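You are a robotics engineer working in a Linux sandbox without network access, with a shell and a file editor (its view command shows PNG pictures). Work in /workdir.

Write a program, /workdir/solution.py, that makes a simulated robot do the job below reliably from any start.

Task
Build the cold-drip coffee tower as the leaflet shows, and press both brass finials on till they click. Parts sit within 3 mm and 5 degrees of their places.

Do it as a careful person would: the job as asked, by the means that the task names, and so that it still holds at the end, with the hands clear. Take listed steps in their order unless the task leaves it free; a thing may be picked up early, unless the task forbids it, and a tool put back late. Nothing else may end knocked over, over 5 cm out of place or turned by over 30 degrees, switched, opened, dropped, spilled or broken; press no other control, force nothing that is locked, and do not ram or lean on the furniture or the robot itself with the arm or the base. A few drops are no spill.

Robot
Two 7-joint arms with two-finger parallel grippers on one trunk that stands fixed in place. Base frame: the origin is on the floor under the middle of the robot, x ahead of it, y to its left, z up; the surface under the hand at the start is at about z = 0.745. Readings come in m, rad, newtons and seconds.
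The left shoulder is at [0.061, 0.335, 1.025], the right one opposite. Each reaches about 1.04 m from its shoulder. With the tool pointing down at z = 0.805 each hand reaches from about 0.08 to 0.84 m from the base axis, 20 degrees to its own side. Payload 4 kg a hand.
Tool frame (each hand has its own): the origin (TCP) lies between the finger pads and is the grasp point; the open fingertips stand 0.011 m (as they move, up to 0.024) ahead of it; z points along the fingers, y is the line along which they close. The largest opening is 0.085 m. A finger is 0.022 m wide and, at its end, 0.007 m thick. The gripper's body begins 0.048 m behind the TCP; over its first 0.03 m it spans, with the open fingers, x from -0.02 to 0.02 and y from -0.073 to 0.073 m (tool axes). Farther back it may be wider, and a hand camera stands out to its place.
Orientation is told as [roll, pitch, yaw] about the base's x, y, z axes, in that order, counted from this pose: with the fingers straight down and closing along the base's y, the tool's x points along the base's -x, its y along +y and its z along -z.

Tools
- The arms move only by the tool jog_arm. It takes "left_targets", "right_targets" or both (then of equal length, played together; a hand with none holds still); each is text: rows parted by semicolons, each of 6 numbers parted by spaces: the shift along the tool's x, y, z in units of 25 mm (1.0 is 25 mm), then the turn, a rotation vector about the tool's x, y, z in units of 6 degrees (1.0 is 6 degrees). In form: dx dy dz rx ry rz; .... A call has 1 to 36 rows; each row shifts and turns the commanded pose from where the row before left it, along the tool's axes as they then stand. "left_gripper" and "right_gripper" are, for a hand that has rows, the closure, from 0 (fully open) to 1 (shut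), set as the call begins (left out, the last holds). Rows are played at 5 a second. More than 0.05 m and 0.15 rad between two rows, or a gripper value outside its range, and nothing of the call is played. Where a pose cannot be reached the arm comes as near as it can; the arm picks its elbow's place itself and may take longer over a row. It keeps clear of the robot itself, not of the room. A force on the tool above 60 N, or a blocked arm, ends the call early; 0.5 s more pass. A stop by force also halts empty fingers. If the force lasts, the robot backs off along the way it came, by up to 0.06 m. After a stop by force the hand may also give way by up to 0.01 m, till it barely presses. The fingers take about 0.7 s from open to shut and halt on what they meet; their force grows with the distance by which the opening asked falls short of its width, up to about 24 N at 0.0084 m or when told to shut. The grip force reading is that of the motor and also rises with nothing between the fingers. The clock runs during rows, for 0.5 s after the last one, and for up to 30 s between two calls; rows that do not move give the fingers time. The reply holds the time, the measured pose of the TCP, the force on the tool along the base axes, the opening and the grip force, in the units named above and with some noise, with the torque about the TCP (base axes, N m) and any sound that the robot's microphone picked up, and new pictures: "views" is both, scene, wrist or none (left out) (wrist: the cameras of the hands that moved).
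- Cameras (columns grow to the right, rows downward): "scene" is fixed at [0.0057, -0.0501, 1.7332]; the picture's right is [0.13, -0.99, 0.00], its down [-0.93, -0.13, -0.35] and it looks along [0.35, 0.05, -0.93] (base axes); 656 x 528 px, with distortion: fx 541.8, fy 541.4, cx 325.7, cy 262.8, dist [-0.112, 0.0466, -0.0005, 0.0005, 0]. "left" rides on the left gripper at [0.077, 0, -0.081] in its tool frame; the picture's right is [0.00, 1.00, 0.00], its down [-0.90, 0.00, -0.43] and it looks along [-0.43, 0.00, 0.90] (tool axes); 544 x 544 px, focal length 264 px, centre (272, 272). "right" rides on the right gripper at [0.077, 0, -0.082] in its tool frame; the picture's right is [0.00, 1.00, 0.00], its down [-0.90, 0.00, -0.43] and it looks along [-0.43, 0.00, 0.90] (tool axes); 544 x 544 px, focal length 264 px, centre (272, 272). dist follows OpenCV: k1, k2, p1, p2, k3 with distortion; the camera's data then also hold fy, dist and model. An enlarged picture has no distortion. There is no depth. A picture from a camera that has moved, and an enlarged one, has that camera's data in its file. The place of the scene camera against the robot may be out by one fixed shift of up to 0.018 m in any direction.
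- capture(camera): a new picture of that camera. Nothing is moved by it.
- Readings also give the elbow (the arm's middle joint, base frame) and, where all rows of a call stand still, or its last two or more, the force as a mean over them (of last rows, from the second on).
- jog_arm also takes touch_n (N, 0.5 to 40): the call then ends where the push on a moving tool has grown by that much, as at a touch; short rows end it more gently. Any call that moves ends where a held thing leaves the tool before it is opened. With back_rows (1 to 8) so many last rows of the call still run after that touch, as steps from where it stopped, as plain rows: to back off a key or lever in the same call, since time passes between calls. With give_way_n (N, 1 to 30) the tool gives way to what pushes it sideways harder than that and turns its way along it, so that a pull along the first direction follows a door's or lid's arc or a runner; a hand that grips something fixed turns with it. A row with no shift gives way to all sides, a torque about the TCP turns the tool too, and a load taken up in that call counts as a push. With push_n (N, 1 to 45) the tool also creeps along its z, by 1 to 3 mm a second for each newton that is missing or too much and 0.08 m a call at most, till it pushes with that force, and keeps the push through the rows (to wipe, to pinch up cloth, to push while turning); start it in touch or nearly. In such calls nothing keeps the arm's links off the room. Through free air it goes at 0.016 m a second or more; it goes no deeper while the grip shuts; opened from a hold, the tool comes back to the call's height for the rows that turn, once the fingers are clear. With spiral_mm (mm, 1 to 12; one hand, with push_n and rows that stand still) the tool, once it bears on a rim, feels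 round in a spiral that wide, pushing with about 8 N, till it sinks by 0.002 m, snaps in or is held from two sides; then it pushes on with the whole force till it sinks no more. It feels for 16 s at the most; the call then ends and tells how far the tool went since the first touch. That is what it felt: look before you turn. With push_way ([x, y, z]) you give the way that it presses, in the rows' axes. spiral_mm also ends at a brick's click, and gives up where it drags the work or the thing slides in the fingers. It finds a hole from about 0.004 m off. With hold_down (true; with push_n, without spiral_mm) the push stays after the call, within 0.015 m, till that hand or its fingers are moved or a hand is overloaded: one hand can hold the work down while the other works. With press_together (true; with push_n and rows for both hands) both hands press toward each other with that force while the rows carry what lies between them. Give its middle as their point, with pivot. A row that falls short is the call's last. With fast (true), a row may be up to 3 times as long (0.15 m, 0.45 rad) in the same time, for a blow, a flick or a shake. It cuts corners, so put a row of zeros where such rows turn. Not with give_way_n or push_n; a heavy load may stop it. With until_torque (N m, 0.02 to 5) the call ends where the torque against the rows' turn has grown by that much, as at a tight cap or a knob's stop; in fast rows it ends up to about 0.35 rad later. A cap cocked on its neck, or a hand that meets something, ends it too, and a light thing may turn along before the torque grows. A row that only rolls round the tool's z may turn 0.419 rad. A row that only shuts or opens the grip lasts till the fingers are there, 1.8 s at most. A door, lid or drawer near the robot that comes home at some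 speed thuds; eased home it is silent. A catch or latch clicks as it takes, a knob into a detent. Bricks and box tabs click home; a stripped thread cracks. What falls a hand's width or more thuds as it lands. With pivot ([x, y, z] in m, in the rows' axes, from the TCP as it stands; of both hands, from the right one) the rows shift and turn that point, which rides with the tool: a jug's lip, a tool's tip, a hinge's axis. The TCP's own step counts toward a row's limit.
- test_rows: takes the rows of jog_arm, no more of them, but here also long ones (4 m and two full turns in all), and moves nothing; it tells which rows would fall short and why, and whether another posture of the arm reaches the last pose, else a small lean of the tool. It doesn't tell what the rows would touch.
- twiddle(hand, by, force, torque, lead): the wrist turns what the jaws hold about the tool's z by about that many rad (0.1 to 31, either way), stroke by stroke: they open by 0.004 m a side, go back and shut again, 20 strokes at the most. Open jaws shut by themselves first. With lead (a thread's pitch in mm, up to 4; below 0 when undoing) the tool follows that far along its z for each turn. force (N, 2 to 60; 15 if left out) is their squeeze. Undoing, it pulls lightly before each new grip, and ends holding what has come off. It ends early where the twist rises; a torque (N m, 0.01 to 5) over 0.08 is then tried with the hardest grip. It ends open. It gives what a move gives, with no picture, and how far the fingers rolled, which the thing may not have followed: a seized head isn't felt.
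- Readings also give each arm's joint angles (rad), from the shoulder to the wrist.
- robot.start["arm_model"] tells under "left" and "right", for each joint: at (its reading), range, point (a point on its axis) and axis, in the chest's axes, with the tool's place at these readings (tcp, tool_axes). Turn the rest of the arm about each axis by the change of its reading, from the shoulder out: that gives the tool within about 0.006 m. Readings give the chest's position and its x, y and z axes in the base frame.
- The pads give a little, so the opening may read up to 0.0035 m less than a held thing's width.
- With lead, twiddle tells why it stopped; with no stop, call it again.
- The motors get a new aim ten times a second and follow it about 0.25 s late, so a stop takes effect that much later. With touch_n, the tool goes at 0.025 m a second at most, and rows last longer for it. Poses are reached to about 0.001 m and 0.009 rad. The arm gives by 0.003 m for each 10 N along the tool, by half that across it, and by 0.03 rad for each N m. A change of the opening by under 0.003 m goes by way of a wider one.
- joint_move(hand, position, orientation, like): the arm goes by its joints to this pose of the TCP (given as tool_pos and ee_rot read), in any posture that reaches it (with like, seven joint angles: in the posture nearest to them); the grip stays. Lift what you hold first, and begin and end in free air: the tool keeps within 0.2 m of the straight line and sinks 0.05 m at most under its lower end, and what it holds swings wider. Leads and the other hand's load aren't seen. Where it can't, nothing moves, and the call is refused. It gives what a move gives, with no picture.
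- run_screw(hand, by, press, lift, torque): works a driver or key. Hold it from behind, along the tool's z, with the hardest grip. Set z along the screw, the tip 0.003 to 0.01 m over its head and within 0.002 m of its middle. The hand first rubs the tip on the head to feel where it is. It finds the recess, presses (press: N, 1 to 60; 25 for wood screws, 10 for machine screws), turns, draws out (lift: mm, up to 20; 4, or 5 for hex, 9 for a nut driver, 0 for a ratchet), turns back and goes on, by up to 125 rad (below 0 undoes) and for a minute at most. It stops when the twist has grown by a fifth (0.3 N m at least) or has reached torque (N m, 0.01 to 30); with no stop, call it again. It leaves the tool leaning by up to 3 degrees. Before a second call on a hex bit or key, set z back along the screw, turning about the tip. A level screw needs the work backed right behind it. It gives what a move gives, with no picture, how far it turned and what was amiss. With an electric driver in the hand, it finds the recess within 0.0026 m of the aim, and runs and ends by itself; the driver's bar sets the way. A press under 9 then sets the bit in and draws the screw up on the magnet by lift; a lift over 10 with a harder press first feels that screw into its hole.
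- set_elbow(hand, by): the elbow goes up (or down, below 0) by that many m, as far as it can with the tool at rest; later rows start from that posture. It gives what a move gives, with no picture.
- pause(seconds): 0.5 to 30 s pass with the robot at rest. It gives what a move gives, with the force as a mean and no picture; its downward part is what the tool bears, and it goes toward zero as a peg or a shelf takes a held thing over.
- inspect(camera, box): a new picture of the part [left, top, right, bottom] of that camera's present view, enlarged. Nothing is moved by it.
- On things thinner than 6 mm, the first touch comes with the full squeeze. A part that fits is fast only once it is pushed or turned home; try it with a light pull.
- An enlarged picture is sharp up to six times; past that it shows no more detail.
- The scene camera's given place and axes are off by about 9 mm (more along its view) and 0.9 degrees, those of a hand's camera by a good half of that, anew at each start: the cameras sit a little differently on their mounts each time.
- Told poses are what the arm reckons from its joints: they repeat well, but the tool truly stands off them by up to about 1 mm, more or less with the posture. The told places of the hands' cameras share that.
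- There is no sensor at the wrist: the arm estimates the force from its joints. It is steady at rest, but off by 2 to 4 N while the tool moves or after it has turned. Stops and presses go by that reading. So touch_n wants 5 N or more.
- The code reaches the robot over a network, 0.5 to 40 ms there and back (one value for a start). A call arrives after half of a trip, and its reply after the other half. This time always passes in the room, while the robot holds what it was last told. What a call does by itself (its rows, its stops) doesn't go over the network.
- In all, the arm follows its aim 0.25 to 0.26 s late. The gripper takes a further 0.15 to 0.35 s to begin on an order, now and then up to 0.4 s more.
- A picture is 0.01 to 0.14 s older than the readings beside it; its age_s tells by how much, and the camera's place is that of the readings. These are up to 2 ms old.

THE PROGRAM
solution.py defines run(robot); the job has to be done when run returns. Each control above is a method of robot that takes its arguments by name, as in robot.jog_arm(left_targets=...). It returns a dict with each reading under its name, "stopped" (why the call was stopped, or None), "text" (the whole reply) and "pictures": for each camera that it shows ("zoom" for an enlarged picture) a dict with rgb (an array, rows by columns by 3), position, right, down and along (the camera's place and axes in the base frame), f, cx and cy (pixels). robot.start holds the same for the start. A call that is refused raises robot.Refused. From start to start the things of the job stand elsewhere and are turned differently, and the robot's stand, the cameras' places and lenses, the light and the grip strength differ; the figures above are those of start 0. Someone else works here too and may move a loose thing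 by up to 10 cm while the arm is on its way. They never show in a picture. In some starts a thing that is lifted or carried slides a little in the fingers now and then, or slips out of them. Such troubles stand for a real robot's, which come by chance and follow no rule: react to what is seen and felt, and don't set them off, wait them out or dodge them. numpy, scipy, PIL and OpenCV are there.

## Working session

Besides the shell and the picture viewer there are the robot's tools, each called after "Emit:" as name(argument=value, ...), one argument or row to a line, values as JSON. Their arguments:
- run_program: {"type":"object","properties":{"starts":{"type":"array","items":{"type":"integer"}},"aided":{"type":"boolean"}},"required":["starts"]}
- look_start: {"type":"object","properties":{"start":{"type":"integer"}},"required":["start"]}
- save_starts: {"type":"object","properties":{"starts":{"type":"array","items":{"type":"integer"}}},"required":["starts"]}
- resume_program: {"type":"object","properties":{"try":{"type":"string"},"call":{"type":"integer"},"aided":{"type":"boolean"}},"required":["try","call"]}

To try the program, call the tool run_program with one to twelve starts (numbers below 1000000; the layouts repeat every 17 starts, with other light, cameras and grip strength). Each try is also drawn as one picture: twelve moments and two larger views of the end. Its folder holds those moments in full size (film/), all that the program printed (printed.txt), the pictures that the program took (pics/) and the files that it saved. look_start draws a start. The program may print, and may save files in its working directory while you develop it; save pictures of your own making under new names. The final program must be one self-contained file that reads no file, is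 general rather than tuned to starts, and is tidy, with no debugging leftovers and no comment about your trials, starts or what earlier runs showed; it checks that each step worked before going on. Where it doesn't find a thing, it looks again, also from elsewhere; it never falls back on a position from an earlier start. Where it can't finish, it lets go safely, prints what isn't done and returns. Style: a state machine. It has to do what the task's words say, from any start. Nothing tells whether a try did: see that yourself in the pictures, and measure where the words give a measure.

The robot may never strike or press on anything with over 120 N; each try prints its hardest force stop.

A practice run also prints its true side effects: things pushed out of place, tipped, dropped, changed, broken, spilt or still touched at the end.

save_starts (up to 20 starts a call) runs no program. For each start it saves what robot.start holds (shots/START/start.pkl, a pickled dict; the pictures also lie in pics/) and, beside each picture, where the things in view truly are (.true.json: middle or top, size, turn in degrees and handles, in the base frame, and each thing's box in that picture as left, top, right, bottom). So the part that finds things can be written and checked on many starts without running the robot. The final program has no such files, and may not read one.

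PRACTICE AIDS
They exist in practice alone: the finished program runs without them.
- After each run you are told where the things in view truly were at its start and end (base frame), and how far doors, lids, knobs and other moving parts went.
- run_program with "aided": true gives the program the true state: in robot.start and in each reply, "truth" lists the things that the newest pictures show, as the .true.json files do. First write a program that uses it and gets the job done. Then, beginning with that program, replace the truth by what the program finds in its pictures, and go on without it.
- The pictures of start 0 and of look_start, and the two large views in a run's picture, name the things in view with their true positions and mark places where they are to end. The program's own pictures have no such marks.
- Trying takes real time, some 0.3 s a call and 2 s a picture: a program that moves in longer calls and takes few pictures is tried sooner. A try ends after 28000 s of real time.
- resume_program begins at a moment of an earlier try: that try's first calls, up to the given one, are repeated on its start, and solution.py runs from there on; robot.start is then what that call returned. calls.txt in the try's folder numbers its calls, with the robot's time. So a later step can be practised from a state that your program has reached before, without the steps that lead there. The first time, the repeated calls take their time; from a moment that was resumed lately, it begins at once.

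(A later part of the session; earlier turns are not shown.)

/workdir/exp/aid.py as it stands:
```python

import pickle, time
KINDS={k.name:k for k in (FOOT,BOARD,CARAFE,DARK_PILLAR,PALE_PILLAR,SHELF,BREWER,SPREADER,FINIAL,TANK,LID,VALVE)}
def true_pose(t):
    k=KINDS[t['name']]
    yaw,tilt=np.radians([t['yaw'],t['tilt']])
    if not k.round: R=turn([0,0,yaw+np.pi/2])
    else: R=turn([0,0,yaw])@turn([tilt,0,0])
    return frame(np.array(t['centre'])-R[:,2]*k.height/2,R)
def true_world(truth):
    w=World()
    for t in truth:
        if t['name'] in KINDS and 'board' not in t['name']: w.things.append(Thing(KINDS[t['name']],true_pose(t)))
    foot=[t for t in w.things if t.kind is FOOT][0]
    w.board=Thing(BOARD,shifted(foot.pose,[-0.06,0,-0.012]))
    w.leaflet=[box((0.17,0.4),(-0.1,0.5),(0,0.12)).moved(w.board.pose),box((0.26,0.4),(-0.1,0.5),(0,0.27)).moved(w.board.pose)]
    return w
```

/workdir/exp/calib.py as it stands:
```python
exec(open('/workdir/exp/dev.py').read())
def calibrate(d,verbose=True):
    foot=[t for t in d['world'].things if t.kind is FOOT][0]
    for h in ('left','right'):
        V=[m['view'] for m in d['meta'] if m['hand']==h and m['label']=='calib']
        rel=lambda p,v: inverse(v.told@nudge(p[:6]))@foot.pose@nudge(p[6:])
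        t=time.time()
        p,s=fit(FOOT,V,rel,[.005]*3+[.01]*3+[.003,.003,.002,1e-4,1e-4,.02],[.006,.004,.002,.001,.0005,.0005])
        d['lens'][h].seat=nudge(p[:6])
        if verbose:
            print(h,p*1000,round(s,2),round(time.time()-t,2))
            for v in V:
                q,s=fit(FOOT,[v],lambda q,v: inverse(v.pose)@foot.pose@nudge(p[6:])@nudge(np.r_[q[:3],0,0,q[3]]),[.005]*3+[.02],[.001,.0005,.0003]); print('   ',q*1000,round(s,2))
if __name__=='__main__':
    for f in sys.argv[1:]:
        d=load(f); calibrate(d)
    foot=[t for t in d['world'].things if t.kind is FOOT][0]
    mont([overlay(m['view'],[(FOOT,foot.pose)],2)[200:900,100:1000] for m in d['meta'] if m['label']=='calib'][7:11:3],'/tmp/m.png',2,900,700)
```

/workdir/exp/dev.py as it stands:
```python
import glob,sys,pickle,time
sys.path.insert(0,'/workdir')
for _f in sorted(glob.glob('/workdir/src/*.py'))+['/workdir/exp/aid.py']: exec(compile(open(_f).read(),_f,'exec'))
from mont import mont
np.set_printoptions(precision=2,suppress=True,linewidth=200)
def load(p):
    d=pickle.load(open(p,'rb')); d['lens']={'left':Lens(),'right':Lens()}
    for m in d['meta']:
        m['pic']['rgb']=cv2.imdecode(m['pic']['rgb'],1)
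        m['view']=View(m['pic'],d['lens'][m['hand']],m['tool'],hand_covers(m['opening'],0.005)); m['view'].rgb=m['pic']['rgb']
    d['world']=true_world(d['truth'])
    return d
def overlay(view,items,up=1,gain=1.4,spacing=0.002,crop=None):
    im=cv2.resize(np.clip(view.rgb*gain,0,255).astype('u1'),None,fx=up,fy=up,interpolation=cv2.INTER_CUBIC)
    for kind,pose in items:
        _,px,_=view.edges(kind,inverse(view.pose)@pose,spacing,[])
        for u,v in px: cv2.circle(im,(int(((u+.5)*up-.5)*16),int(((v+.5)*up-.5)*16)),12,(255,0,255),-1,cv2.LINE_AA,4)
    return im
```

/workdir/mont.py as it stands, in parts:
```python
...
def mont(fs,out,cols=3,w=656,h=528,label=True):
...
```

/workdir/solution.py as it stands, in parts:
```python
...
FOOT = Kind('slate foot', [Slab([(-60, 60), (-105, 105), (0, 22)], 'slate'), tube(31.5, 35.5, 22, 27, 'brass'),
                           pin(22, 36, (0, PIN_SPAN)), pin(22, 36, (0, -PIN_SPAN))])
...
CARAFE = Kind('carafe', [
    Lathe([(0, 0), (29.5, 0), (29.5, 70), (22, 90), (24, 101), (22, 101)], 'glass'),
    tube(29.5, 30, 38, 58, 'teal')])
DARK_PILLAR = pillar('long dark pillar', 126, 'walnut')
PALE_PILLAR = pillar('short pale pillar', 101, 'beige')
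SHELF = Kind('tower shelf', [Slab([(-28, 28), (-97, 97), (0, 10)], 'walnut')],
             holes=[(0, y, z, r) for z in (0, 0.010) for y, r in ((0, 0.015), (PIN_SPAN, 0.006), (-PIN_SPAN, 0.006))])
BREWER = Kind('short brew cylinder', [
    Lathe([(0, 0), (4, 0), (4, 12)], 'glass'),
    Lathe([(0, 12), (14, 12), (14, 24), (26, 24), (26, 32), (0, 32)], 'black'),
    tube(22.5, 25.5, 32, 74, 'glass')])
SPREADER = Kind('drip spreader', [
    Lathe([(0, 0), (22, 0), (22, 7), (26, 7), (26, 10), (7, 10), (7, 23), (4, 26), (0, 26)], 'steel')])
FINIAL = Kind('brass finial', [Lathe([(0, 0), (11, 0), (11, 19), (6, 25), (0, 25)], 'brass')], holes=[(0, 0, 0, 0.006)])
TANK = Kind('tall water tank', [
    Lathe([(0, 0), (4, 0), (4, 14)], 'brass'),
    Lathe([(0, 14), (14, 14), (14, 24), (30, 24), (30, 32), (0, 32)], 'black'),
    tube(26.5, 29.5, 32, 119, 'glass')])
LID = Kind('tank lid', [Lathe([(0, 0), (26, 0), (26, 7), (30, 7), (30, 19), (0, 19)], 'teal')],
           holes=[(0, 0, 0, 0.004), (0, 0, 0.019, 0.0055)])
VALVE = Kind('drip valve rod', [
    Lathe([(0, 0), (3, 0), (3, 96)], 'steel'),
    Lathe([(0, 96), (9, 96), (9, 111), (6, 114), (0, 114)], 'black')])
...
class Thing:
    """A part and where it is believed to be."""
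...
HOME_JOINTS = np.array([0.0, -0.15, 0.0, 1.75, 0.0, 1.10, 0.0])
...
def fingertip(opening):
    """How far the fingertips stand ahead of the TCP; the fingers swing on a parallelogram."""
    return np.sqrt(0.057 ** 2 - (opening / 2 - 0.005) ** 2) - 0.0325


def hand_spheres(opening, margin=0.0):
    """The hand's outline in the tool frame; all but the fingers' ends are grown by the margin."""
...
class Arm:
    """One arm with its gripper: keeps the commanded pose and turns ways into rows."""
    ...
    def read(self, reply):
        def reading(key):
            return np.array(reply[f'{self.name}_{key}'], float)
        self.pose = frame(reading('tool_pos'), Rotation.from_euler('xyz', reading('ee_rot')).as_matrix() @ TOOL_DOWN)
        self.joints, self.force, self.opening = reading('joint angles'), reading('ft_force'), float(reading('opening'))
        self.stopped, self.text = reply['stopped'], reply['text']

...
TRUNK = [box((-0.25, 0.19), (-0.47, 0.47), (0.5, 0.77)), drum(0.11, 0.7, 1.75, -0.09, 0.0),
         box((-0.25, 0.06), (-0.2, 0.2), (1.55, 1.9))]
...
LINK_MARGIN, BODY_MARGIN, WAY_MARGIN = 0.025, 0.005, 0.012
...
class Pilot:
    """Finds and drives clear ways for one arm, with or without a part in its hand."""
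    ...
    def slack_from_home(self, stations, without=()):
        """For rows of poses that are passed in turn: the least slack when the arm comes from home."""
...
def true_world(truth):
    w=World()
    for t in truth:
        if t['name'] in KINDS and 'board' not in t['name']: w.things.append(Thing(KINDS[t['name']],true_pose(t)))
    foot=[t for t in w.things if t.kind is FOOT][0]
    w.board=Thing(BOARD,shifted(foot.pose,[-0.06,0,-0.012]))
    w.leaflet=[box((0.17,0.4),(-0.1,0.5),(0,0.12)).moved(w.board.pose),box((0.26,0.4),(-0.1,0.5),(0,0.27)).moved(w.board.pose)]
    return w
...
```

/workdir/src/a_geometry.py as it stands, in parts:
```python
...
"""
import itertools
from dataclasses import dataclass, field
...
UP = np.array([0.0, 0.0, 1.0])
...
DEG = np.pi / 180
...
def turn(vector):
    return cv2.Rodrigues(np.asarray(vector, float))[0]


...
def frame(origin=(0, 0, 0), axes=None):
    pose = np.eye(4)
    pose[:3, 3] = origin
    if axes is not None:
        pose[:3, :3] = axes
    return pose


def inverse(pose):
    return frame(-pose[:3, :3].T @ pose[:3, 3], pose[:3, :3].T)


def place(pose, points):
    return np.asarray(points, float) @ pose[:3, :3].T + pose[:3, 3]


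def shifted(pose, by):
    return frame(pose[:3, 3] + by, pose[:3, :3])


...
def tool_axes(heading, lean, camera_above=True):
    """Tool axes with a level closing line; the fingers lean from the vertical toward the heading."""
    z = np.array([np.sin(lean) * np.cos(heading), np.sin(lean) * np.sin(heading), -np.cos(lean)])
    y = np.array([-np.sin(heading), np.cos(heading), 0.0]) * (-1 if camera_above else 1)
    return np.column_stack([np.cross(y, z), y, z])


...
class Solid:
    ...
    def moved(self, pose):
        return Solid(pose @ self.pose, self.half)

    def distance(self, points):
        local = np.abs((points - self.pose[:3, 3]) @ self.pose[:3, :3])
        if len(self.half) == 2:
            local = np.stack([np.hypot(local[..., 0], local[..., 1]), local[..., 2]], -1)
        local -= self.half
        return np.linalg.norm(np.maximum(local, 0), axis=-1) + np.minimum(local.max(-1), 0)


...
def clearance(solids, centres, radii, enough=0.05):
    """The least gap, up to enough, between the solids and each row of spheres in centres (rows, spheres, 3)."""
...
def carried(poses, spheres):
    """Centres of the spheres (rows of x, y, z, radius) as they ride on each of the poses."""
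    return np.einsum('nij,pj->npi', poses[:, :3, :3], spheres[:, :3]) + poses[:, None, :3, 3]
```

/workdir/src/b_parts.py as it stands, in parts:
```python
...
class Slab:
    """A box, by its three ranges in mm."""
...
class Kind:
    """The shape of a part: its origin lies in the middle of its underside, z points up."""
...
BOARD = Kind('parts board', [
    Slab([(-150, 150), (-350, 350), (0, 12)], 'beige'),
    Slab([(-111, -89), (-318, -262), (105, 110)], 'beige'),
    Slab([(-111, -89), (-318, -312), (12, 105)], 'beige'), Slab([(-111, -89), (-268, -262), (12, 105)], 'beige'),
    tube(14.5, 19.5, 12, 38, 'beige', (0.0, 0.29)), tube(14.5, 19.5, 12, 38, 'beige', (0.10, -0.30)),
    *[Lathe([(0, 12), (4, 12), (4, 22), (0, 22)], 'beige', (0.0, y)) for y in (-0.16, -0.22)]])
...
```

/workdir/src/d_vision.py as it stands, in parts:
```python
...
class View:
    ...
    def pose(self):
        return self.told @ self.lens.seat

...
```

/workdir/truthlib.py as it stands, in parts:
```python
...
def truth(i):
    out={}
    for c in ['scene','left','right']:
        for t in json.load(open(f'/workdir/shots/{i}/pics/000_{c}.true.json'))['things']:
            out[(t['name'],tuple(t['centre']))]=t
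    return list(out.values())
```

View /workdir/start0/pics/000_scene.png

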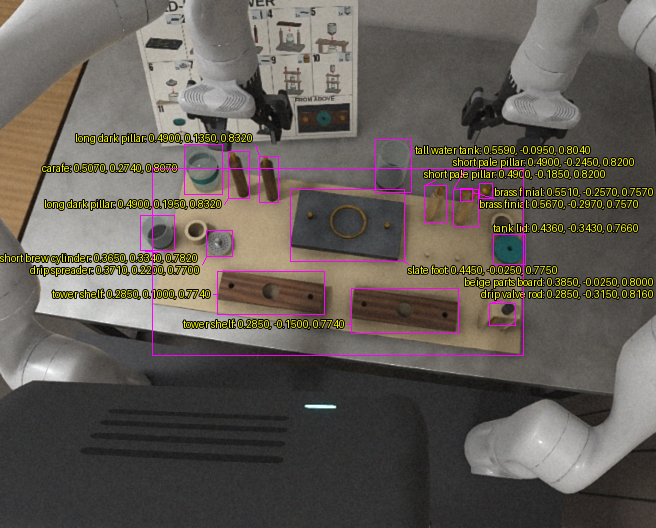

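```bash
cd /workdir && cat truthlib.py mont.py && python -c "
from truthlib import truth
import json
for t in truth(16): print(t)
" && ls runs runs/008_start16 pics | head -80
```

```text
import json,glob,pickle,numpy as np
def truth(i):
    out={}
    for c in ['scene','left','right']:
        for t in json.load(open(f'/workdir/shots/{i}/pics/000_{c}.true.json'))['things']:
            out[(t['name'],tuple(t['centre']))]=t
    return list(out.values())
import sys
from PIL import Image, ImageDraw
def mont(fs,out,cols=3,w=656,h=528,label=True):
    rows=(len(fs)+cols-1)//cols
    W=Image.new('RGB',(w*cols,h*rows))
    for j,f in enumerate(fs):
        im=Image.open(f).convert('RGB') if isinstance(f,str) else Image.fromarray(f)
        s=min(w/im.width,h/im.height); im=im.resize((int(im.width*s),int(im.height*s)),Image.LANCZOS)
        if label and isinstance(f,str): ImageDraw.Draw(im).text((3,3),f.split('/')[-1],fill=(255,255,0))
        W.paste(im,((j%cols)*w,(j//cols)*h))
    W.save(out)
if __name__=='__main__':
    cols,w,h=map(int,sys.argv[1:4]); mont(sys.argv[4:],'/tmp/m.png',cols,w,h)
{'name': 'carafe', 'centre': [0.28, 0.324, 0.807], 'size': [0.06, 0.06, 0.101], 'yaw': -154.0, 'tilt': 0, 'foot_top_z': [0.757, 0.858]}
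{'name': 'long dark pillar', 'centre': [0.49, 0.245, 0.832], 'size': [0.024, 0.024, 0.151], 'yaw': -90.0, 'tilt': 0, 'foot_top_z': [0.757, 0.908], 'box': [526, 244, 544, 260]}
{'name': 'short pale pillar', 'centre': [0.49, -0.135, 0.82], 'size': [0.024, 0.024, 0.126], 'yaw': -90.0, 'tilt': 0, 'foot_top_z': [0.757, 0.883], 'box': [309, 244, 336, 286]}
{'name': 'tower shelf', 'centre': [0.285, 0.15, 0.774], 'size': [0.194, 0.056, 0.01], 'yaw': -90.0, 'tilt': 0, 'foot_top_z': [0.769, 0.779], 'box': [458, 87, 544, 136]}
{'name': 'long dark pillar', 'centre': [0.49, 0.185, 0.832], 'size': [0.024, 0.024, 0.151], 'yaw': -90.0, 'tilt': 0, 'foot_top_z': [0.757, 0.908], 'box': [492, 244, 544, 280]}
{'name': 'short pale pillar', 'centre': [0.49, -0.195, 0.82], 'size': [0.024, 0.024, 0.126], 'yaw': -90.0, 'tilt': 0, 'foot_top_z': [0.757, 0.883], 'box': [275, 244, 293, 286]}
{'name': 'tower shelf', 'centre': [0.285, -0.1, 0.774], 'size': [0.194, 0.056, 0.01], 'yaw': -90.0, 'tilt': 0, 'foot_top_z': [0.769, 0.779], 'box': [282, 86, 433, 136]}
{'name': 'short brew cylinder', 'centre': [0.423, 0.44, 0.77], 'size': [0.052, 0.052, 0.074], 'yaw': -1.0, 'tilt': 90, 'foot_top_z': [0.74, 0.801]}
{'name': 'drip spreader', 'centre': [0.503, 0.363, 0.77], 'size': [0.052, 0.052, 0.026], 'yaw': 102.0, 'tilt': 0, 'foot_top_z': [0.757, 0.783]}
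{'name': 'tall water tank', 'centre': [0.38, -0.453, 0.775], 'size': [0.06, 0.06, 0.119], 'yaw': 5.0, 'tilt': 90, 'foot_top_z': [0.733, 0.817], 'box': [55, 161, 151, 209]}
{'name': 'tank lid', 'centre': [0.306, -0.344, 0.761], 'size': [0.06, 0.06, 0.019], 'yaw': -56.0, 'tilt': 17, 'foot_top_z': [0.74, 0.782], 'box': [157, 104, 199, 153]}
{'name': 'drip valve rod', 'centre': [0.285, -0.265, 0.816], 'size': [0.018, 0.018, 0.114], 'yaw': -90.0, 'tilt': 0, 'foot_top_z': [0.759, 0.873], 'box': [212, 89, 231, 111]}
{'name': 'brass finial', 'centre': [0.213, -0.208, 0.756], 'size': [0.022, 0.022, 0.025], 'yaw': -95.0, 'tilt': 89, 'foot_top_z': [0.74, 0.771], 'box': [266, 36, 284, 64]}
{'name': 'brass finial', 'centre': [0.353, -0.091, 0.769], 'size': [0.022, 0.022, 0.025], 'yaw': 174.0, 'tilt': 0, 'foot_top_z': [0.757, 0.782], 'box': [344, 158, 363, 174]}
{'name': 'drip tower leaflet', 'centre': [0.689, 0.242, 0.878], 'size': [0.42, 0.193, 0.265], 'yaw': -95.0, 'tilt': 0, 'foot_top_z': [0.745, 1.01], 'box': [393, 292, 544, 500]}
{'name': 'slate foot', 'centre': [0.445, 0.025, 0.775], 'size': [0.21, 0.12, 0.036], 'yaw': -90.0, 'tilt': 0, 'foot_top_z': [0.757, 0.793], 'box': [347, 188, 497, 262]}
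pics:

runs:
002_start12
003_start7
003_start9
004_start7
005_start0
005_start16
006_start13
006_start16
007_start4
008_start13
008_start16

runs/008_start16:
calls.txt
data.pkl
film
film.png
pics
printed.txt
solution.py
```

```bash
cd /workdir && ls runs/002_start12/pics runs/003_start7/pics runs/004_start7/pics runs/005_start0/pics | head -100; cat runs/008_start16/calls.txt | head -20; python - <<'E'
import pickle
s=pickle.load(open('shots/0/start.pkl','rb'))
print(s['arm_model']['left'])
print(s.keys())
E
```

```text
runs/002_start12/pics:
000_left.json
000_left.png
000_right.json
000_right.png
000_scene.json
000_scene.png
001_zoom.json
001_zoom.png
002_zoom.json
002_zoom.png
003_zoom.json
003_zoom.png
004_zoom.json
004_zoom.png
005_zoom.json
005_zoom.png
006_zoom.json
006_zoom.png
007_zoom.json
007_zoom.png

runs/003_start7/pics:
000_left.json
000_left.png
000_right.json
000_right.png
000_scene.json
000_scene.png
001_zoom.json
001_zoom.png
002_zoom.json
002_zoom.png
003_zoom.json
003_zoom.png
004_zoom.json
004_zoom.png
005_zoom.json
005_zoom.png
006_zoom.json
006_zoom.png
007_zoom.json
007_zoom.png
008_zoom.json
008_zoom.png
009_zoom.json
009_zoom.png
010_zoom.json
010_zoom.png
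011_zoom.json
011_zoom.png
012_zoom.json
012_zoom.png
013_zoom.json
013_zoom.png
014_zoom.json
014_zoom.png
015_zoom.json
015_zoom.png

runs/004_start7/pics:
000_left.json
000_left.png
000_right.json
000_right.png
000_scene.json
000_scene.png
014_zoom.json
014_zoom.png
017_zoom.json
017_zoom.png
018_zoom.json
018_zoom.png
025_zoom.json
025_zoom.png
026_zoom.json
026_zoom.png

runs/005_start0/pics:
000_left.json
000_left.png
000_right.json
000_right.png
000_scene.json
000_scene.png
009_zoom.json
009_zoom.png
012_zoom.json
012_zoom.png
013_zoom.json
013_zoom.png
016_zoom.json
016_zoom.png
017_zoom.json
017_zoom.png
021_zoom.json
021_zoom.png
022_zoom.json
022_zoom.png
025_zoom.json
1 1.6 s jog_arm
2 9.6 s joint_move
3 10.5 s jog_arm
4 11.6 s jog_arm
5 19.3 s joint_move
6 20.2 s jog_arm
7 20.2 s inspect
8 20.5 s test_rows
9 22.2 s jog_arm
10 22.2 s inspect
11 22.5 s test_rows
12 24.2 s jog_arm
13 25.3 s jog_arm
14 25.3 s inspect
15 25.6 s test_rows
16 27.4 s jog_arm
17 28.8 s jog_arm
18 28.8 s inspect
19 29.0 s test_rows
20 30.8 s jog_arm
{'at': [0.15045, 0.30439, -0.4283, 1.46765, 0.12689, 1.39714, 2.55621], 'range': [[-3.05433, 3.05433], [-2.19911, 2.19911], [-3.05433, 3.05433], [0.03491, 2.53073], [-3.05433, 3.05433], [-2.04204, 2.04204], [-3.05433, 3.05433]], 'point': [[0.06, 0.33, -0.1284], [0.0608, 0.3353, 0.0], [0.1241, 0.3322, 0.2007], [0.1831, 0.3174, 0.4022], [0.3511, 0.1989, 0.367], [0.438, 0.1413, 0.3487], [0.438, 0.1412, 0.1812]], 'axis': [[0.0, 0.0, -1.0], [0.1499, 0.9887, 0.0], [0.2963, -0.0449, 0.954], [0.5281, 0.84, -0.1244], [0.8221, -0.5424, -0.1729], [0.5507, 0.8347, 0.0003], [0.0002, 0.0002, -1.0]], 'slides': [False, False, False, False, False, False, False], 'tcp': [0.438, 0.1413, 0.0392], 'tool_axes': [[-1.0, -0.0022, -0.0002], [-0.0022, 1.0, 0.0002],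 [0.0002, 0.0002, -1.0]]}
dict_keys(['stopped', 'text', 'time_s', 'left_tool_pos', 'left_ee_rot', 'left_ft_force', 'left_wrist_torque', 'left_opening', 'left_grip_force', 'left_joint angles', 'left_elbow', 'right_tool_pos', 'right_ee_rot', 'right_ft_force', 'right_wrist_torque', 'right_opening', 'right_grip_force', 'right_joint angles', 'right_elbow', 'chest position', 'chest axes', 'pictures', 'arm_model'])
```

```bash
cd /workdir && python mont.py 5 300 300 runs/003_start7/pics/0*_zoom.png
```

```text
(no output)
```

View /tmp/m.png

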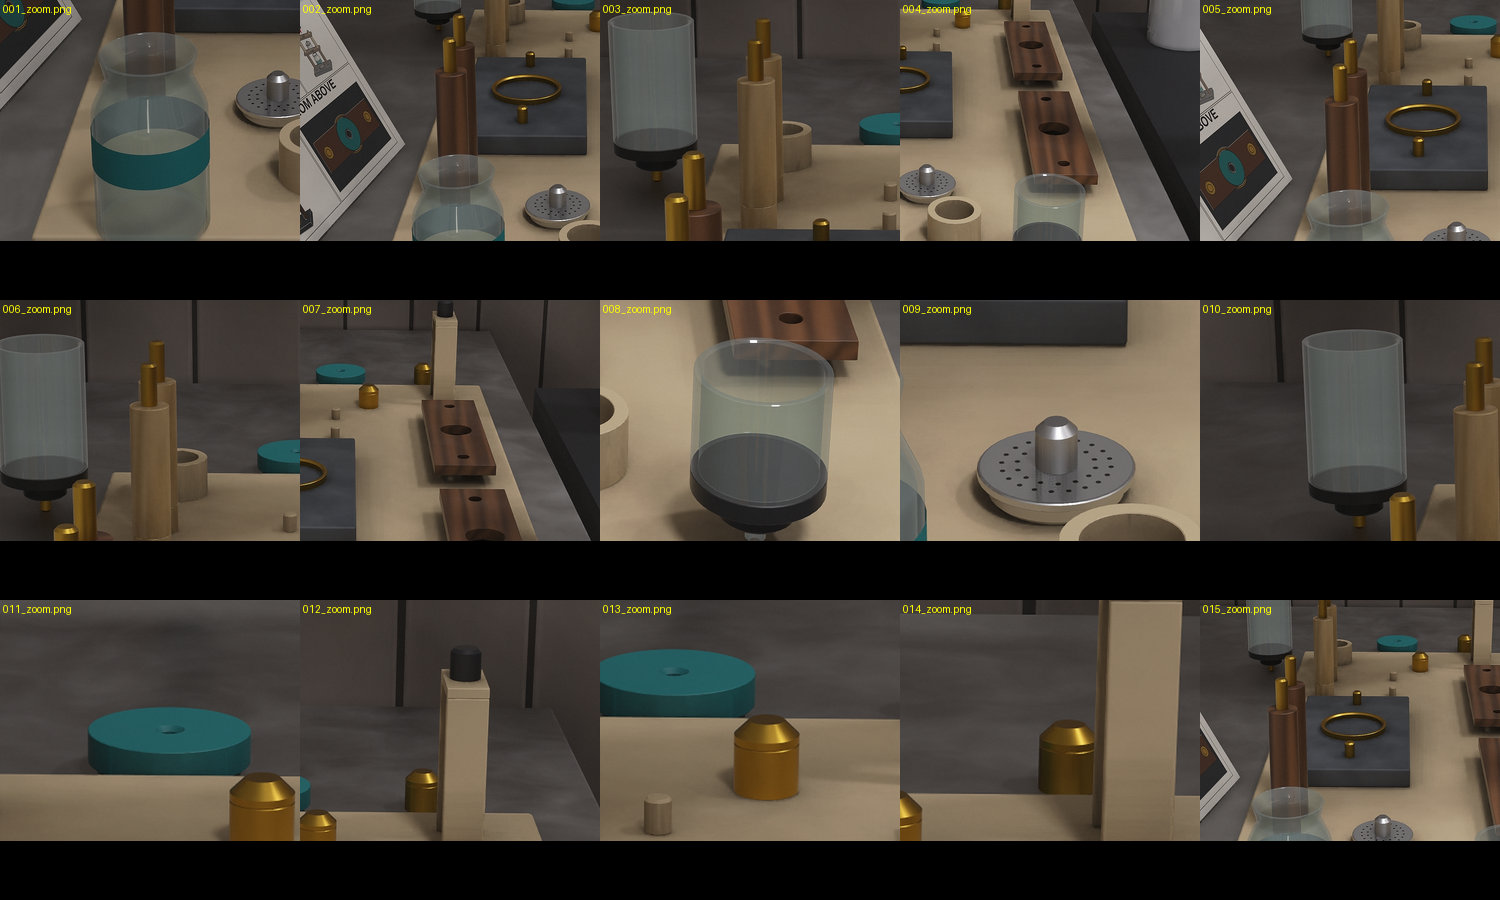

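```bash
cd /workdir && cat > build.sh <<'E'
#!/bin/bash
# usage: build.sh [extra files]  -> solution.py
cat src/*.py "$@" > solution.py
E
chmod +x build.sh
cat > src/f_grasps.py <<'E'


# ---------------------------------------------------------------- grasps

@dataclass
class Waist:
    """Where a kind is gripped (mm): its width there, the stretch that is so wide, and the best height and lean."""
    width: float
    low: float
    high: float
    best: float
    lean: float


WAISTS = {CARAFE: Waist(60, 20, 66, 48, 55), DARK_PILLAR: Waist(24, 30, 125, 85, 55), PALE_PILLAR: Waist(24, 25, 100, 65, 55),
          SHELF: Waist(56, 0, 10, 5, 15), BREWER: Waist(52, 34, 74, 52, 45), SPREADER: Waist(14, 9, 22, 16, 30),
          FINIAL: Waist(22, 0, 20, 11, 30), TANK: Waist(60, 36, 119, 70, 60), LID: Waist(60, 7, 19, 13, 30),
          VALVE: Waist(18, 96, 112, 104, 45)}
GAPE, STANDOFF, FINGER_MARGIN = 0.016, 0.06, 0.0012


@dataclass(eq=False)
class Grasp:
    """The tool's pose in the part's frame; grasps of one attitude differ by a small shift alone."""
    tool: np.ndarray
    attitude: tuple = ()
    cost: float = 0.0


@functools.cache
def grasps_of(kind):
    waist = WAISTS[kind]
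    width, span = waist.width / 1000, waist.high - waist.low
    tip, body = fingertip(width), hand_spheres(width, 0.003)
    body = body[body[:, 3] > 0]
    line = np.arange(waist.low + 0.25, waist.high, 0.5)
    heights = np.arange(waist.low - 4, waist.high + 5, 2) if span < 25 else np.linspace(waist.low + 12, waist.high - 12, 5)
    grasps = []
    for lean, above, depth, height in itertools.product(range(0, 166, 15), (True, False), (0.002, 0.006, 0.011, 0.017), heights):
        axes = tool_axes(np.pi / 2, lean * DEG, above)
        tool = frame(UP * height / 1000 + (depth - tip) * axes[:, 2], axes)
        across, _, ahead = place(inverse(tool), np.outer(line / 1000, UP)).T
        touched = line[(np.abs(across) < 0.0095) & (ahead < tip - 0.0015) & (ahead > tip - 0.035)]
        if len(touched) < 10 or clearance(kind.solids, carried(tool[None], body), body[:, 3])[0] < 0:
            continue
        cost = (abs(lean - waist.lean) / 30 + (0 if above else 1.5) + 4 * max(0, 1 - len(touched) / 2 / min(span, 22)) +
                abs(touched.mean() - waist.best) / 25 + (0.017 - depth) * (120 if span >= 25 else 40))
        grasps.append(Grasp(tool, (lean, above), cost))
    return sorted(grasps, key=lambda grasp: grasp.cost)


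def gape(kind):
    return WAISTS[kind].width / 1000 + GAPE


def standoff(tool):
    return shifted(tool, -STANDOFF * tool[:3, 2])


class Site:
    """A pose at which one hand takes or leaves a part: finds how the hand can stand there for a grasp."""

    def __init__(self, pilot, thing, pose, lift):
        self.pilot, self.thing, self.pose, self.lift = pilot, thing, pose, lift
        turns = np.arange(0, 360, 15 if thing.kind.round else 180) * DEG
        if abs(pose[2, 2]) < 0.8:
            turns = turns + np.arctan2(pose[2, 1], pose[2, 0]) - np.pi / 2 * thing.kind.round
        self.turned = np.array([pose @ frame(axes=turn(UP * angle)) for angle in turns])
        middle = place(pose, UP * thing.kind.height / 2)
        self.solids = [solid for solid in pilot.world.solids([thing]) + TRUNK if solid.distance(middle) < 0.42]
        self.own = [solid.moved(pose) for solid in thing.kind.solids]
        self.opened = hand_spheres(gape(thing.kind), BODY_MARGIN)
        self.shut = hand_spheres(gape(thing.kind) - GAPE, BODY_MARGIN)
        self.eases, self.stances = {}, {}

    def ease(self, grasp):
        """The arm's slack for each turn of the grasp about the part's axis."""
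        if grasp.attitude not in self.eases:
            tools = self.turned @ grasp.tool
            level = np.abs(tools[:, 2, 1]) < (0.4 if abs(self.pose[2, 2]) > 0.8 else 0.3)
            sound = np.flatnonzero(level & (tools[:, 2, 2] < 0.3))
            slack = np.full(len(tools), -1.0)
            slack[sound] = self.pilot.slack_from_home(
                [[shifted(tool, UP * self.lift), tool, standoff(tool)] for tool in tools[sound]], [self.thing])
            self.eases[grasp.attitude] = slack
        return self.eases[grasp.attitude]

    def options(self, grasp):
        """Costs and tool poses of the clear ways to stand with this grasp, the best first."""
        if grasp not in self.stances:
            slack = self.ease(grasp)
            tools, slack = (self.turned @ grasp.tool)[slack > 0.03], slack[slack > 0.03]
            room = np.full(len(tools), 0.015)
            checks = [(self.shut, self.solids, 0, 0), (self.opened, self.solids + self.own, 0, 0)]
            checks += [(self.opened, self.solids + self.own, back, 0) for back in (0.015, 0.035, STANDOFF)]
            checks += [(self.shut, self.solids, 0, up) for up in np.arange(0.02, self.lift + 0.01, 0.02)]
            for spheres, solids, back, up in checks:
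                live = np.flatnonzero(room > FINGER_MARGIN)
                if len(live):
                    poses = tools[live].copy()
                    poses[:, :3, 3] += UP * up - back * poses[:, :3, 2]
                    room[live] = np.minimum(room[live], clearance(solids, carried(poses, spheres), spheres[:, 3], 0.015))
            costs = 3 * (1 - slack) ** 2 + 0.003 / np.maximum(room, 1e-4) + 3 * np.abs(tools[:, 2, 1])
            costs += 0.02 / np.maximum(self.elbow_room(tools), 0.002) if len(tools) else 0
            self.stances[grasp] = [(costs[i], tools[i]) for i in np.argsort(costs) if room[i] > FINGER_MARGIN]
        return self.stances[grasp]

    def elbow_room(self, tools):
        """The gap between the hand's body and the things round it."""
        body = self.opened[self.opened[:, 3] > 0]
        return clearance(self.solids, carried(tools, body), body[:, 3], 0.04)


@dataclass
class Transfer:
    """How one hand takes a part and where it leaves it."""
    cost: float
    pilot: Pilot
    grasp: Grasp
    take: np.ndarray
    leave: np.ndarray


def best_transfer(source, goal, limit=np.inf, barred=()):
    """The cheapest grasp that suits both sites, or None."""
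    best = None
    for grasp in grasps_of(source.thing.kind):
        if grasp.cost + 1.5 > limit:
            break
        if (source.pilot, grasp.attitude) in barred or goal.ease(grasp).max() <= 0:
            continue
        if source.options(grasp) and goal.options(grasp):
            (first, take), (second, leave) = source.options(grasp)[0], goal.options(grasp)[0]
            if grasp.cost + first + second < limit:
                limit = grasp.cost + first + second
                best = Transfer(limit, source.pilot, grasp, take, leave)
    return best
E
sed -i 's/^import itertools$/import functools\nimport itertools/' src/a_geometry.py
cat > exp/plantest.py <<'E'
exec(open('/workdir/exp/dev.py').read())
from truthlib import truth
class Fake:
    def __init__(s,i): s.start=pickle.load(open(f'/workdir/shots/{i}/start.pkl','rb'))
STEPS=[(CARAFE,0,20,5),(DARK_PILLAR,75,20,16),(DARK_PILLAR,-75,20,16),(SHELF,0,145,26),(BREWER,0,131,24),(SPREADER,0,199,6),
 (PALE_PILLAR,75,155,16),(PALE_PILLAR,-75,155,16),(SHELF,0,255,26),(FINIAL,75,265,16),(FINIAL,-75,265,16),(TANK,0,241,24),(LID,0,353,7),(VALVE,0,276,96)]
def setup(i):
    rb=Fake(i); W=true_world(truth(i)); L,R=Arm(rb,'left'),Arm(rb,'right')
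    for a in (L,R): a.joints=HOME_JOINTS.copy(); a.pose=a.aim=a.home
    return W,[Pilot(L,R,W),Pilot(R,L,W)]
def desc(t): return '%4d/%3d'%(np.degrees(np.arctan2(t[1,2]+1e-3*t[1,0],t[0,2]+1e-3*t[0,0])),np.degrees(np.arccos(-t[2,2])))
if __name__=='__main__':
  for k in WAISTS: print(k.name,len(grasps_of(k)))
  for i in map(int,sys.argv[1:]):
    W,P=setup(i); foot=[t for t in W.things if t.kind is FOOT][0]; print('start',i,foot.pose[:3,3],len(W.things))
    for kind,y,z,depth in STEPS:
        T=foot.pose@frame((0,y/1000,z/1000)); t0=time.time()
        c=[t for t in W.things if t.kind is kind and not t.built]
        if not c: print('  missing',kind.name); W.things.append(Thing(kind,T,True)); continue
        best=None
        for t in c:
          for p in P:
            b=best_transfer(Site(p,t,t.pose,0.11 if kind is VALVE else 0.04),Site(p,t,T,depth/1000+0.02),best[0].cost if best else np.inf)
            if b: best=(b,t)
        if best:
            b,t=best; print('  %-20s'%kind.name,b.pilot.arm.name[0],b.grasp.attitude,'cost %.1f (%.1f)'%(b.cost,b.grasp.cost),desc(b.take),desc(b.leave),'h %.0f'%(b.grasp.tool[2,3]*1000),'t %.1f'%(time.time()-t0), 'lying' if t.pose[2,2]<.8 else '')
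        else: t=c[0]; print('  NONE',kind.name,t.pose[:3,3],t.pose[:3,2],'t %.1f'%(time.time()-t0))
        t.pose=T; t.built=True
E
python exp/plantest.py 0 4
```

```text
carafe 300
long dark pillar 349
short pale pillar 366
tower shelf 446
short brew cylinder 448
drip spreader 772
brass finial 1296
tall water tank 334
tank lid 920
drip valve rod 992
start 0 [ 0.45 -0.03  0.76] 15
  carafe               l (15, True) cost 8.7 (4.0)  -36/ 15  -30/ 14 h 66 t 6.9 
  long dark pillar     l (45, True) cost 3.5 (0.7)   44/ 45  -90/ 45 h 100 t 6.3 
  long dark pillar     r (45, True) cost 3.1 (0.7)   14/ 45   90/ 45 h 100 t 2.7 
  tower shelf          r (15, True) cost 1.8 (0.0)   90/ 14   90/ 14 h 17 t 2.8 
  short brew cylinder  r (45, True) cost 2.5 (0.4)   54/ 45  105/ 45 h 64 t 3.7 
  drip spreader        l (15, True) cost 6.0 (2.7)   78/ 15  -90/ 14 h 38 t 12.5 
  short pale pillar    r (45, True) cost 3.1 (0.4)  105/ 45  -14/ 45 h 67 t 8.5 
  short pale pillar    r (45, True) cost 2.6 (0.4)  105/ 45  105/ 45 h 67 t 5.0 
  tower shelf          l (15, True) cost 2.1 (0.0)  -90/ 14  -90/ 14 h 17 t 1.3 
  brass finial         r (30, True) cost 5.0 (1.3)  135/ 30  105/ 29 h 30 t 20.5 
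  brass finial         r (0, True) cost 5.3 (2.4)   -1/  0  105/  0 h 29 t 13.0 
  NONE tall water tank [ 0.56 -0.1   0.74] [0. 0. 1.] t 5.7
  tank lid             r (15, True) cost 5.9 (2.9)   59/ 14   90/ 14 h 30 t 11.4 
  drip valve rod       l (45, True) cost 6.1 (2.0)  -90/ 45  -90/ 45 h 125 t 5.2 
start 4 [0.69 0.03 0.76] 15
  carafe               l (60, True) cost 2.5 (0.4)  -72/ 59   14/ 59 h 55 t 0.5 
  long dark pillar     l (45, True) cost 2.6 (0.6)   44/ 45  -59/ 45 h 82 t 1.4 
  long dark pillar     r (45, True) cost 3.1 (0.7)   44/ 45   44/ 45 h 100 t 2.1 
  tower shelf          l (15, True) cost 2.5 (0.0)   90/ 14  -90/ 14 h 17 t 3.7 
  short brew cylinder  l (45, True) cost 1.9 (0.1)   52/ 45  -90/ 45 h 56 t 0.7 
  drip spreader        l (15, True) cost 5.5 (2.7)  -89/ 15  -30/ 14 h 38 t 2.7 
  short pale pillar    r (45, True) cost 3.0 (0.7)   59/ 45   75/ 45 h 80 t 9.5 
  short pale pillar    r (45, True) cost 2.7 (0.4)   29/ 45   90/ 45 h 67 t 3.2 
  tower shelf          l (30, True) cost 4.7 (0.5)  -90/ 29  -90/ 29 h 16 t 3.3 
  brass finial         l (45, True) cost 5.7 (2.1)  -32/ 45  -45/ 45 h 29 t 12.0 
  brass finial         r (15, True) cost 6.8 (3.8)  106/ 14   30/ 14 h 37 t 4.9 
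  tall water tank      r (60, True) cost 3.0 (0.3)   73/ 59    0/ 59 h 78 t 2.4 
  tank lid             r (30, True) cost 6.6 (1.8)  138/ 29   30/ 29 h 25 t 4.0 
  drip valve rod       l (60, True) cost 6.3 (3.4)  -59/ 59  -59/ 59 h 123 t 5.2 
```

```bash
cd /workdir && python - <<'E'
exec(open('/workdir/exp/dev.py').read())
from truthlib import truth
for i in range(17):
    T=truth(i); f=[t for t in T if 'foot' in t['name']][0]; l=[t for t in T if 'leaflet' in t['name']]
    print(i,f['centre'],[(np.round(np.array(x['centre'])-f['centre'],3).tolist(),x['size'],x['yaw']) for x in l])
d=load('runs/008_start13/data.pkl')
ims=[m['view'].rgb for m in d['meta'] if m['label'] in('home','survey')]
mont([np.clip(i*1.4,0,255).astype('u1') for i in ims],'/tmp/m.png',5,380,380)
E
```

```text
0 [0.445, -0.025, 0.775] []
1 [0.495, 0.025, 0.775] []
2 [0.445, -0.025, 0.775] [([0.261, 0.203, 0.103], [0.42, 0.193, 0.265], -104.0)]
3 [0.445, -0.025, 0.775] [([0.265, 0.157, 0.103], [0.42, 0.193, 0.265], -93.0)]
4 [0.695, 0.025, 0.775] []
5 [0.445, -0.075, 0.775] [([0.228, 0.281, 0.103], [0.42, 0.193, 0.265], -84.0)]
6 [0.495, -0.075, 0.775] []
7 [0.445, -0.075, 0.775] [([0.249, 0.254, 0.103], [0.42, 0.193, 0.265], -102.0)]
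8 [0.495, -0.075, 0.775] []
9 [0.495, -0.075, 0.775] [([0.237, 0.258, 0.103], [0.42, 0.193, 0.265], -99.0)]
10 [0.495, 0.025, 0.775] []
11 [0.545, -0.075, 0.775] [([0.233, 0.262, 0.103], [0.42, 0.193, 0.265], -85.0)]
12 [0.495, 0.075, 0.775] []
13 [0.445, -0.075, 0.775] [([0.254, 0.165, 0.103], [0.42, 0.193, 0.265], -83.0)]
14 [0.445, -0.025, 0.775] []
15 [0.545, -0.075, 0.775] [([0.247, 0.239, 0.103], [0.42, 0.193, 0.265], -92.0)]
16 [0.445, 0.025, 0.775] [([0.244, 0.217, 0.103], [0.42, 0.193, 0.265], -95.0)]
```

View /tmp/m.png

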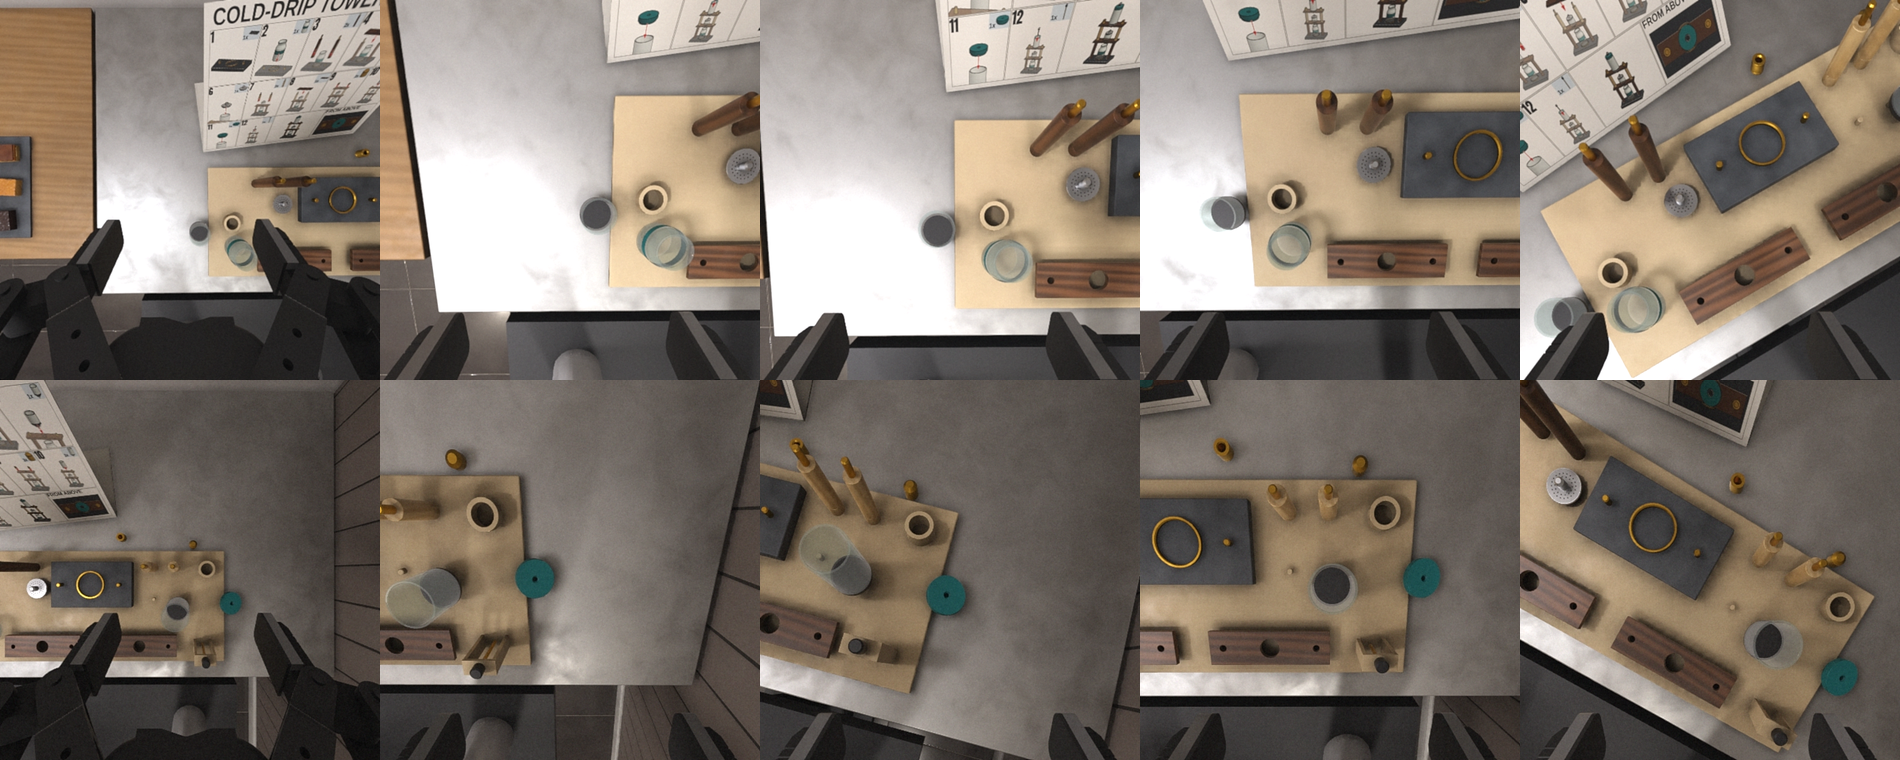

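```bash
cd /workdir && cat > /tmp/leaf.py <<'E'
exec(open('/workdir/exp/calib.py').read().split("if __name__")[0])
from truthlib import truth
out=[]
for s in (13,16):
    d=load(f'runs/008_start{s}/data.pkl'); calibrate(d,False)
    l=[t for t in truth(s) if 'leaflet' in t['name']][0]
    base=frame([l['centre'][0],l['centre'][1],0.745],turn([0,0,np.radians(l['yaw']+90)]))
    V=[m['view'] for m in d['meta'] if m['label'] in('home','survey','calib')]
    best=None
    for L in (280,290,297,305,320):
      K=Kind('leaf',[Slab([(-1,1),(-210,210),(0,L)],'white')])
      for sl in (20,25,30,35):
        rel=lambda p,v: inverse(v.pose)@base@frame([-0.0965+p[0],p[1],0],turn([0,0,p[2]])@turn([0,sl*DEG+p[3],0]))
        p,sup=fit(K,V,rel,[.01,.01,.02,.05],[.006,.003,.001])
        if best is None or sup>best[0]: best=(sup,L,sl+p[3]/DEG,p,K,base@frame([-0.0965+p[0],p[1],0],turn([0,0,p[2]])@turn([0,sl*DEG+p[3],0])))
    print(best[:3],best[3]*1000)
    W=d['world']
    out+=[overlay(v,[(best[4],best[5]),(BOARD,W.board.pose)],1) for v in (V[0],V[13],V[14])]
mont(out,'/tmp/m.png',3,600,600)
E
python /tmp/leaf.py
```

```text
(0.495079469415063, 297, np.float64(29.160680703333455)) [   2.72    0.53    7.29 -101.92]
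(0.5562326323849452, 320, np.float64(26.787325453211686)) [  3.64   0.73   1.97 118.46]
```

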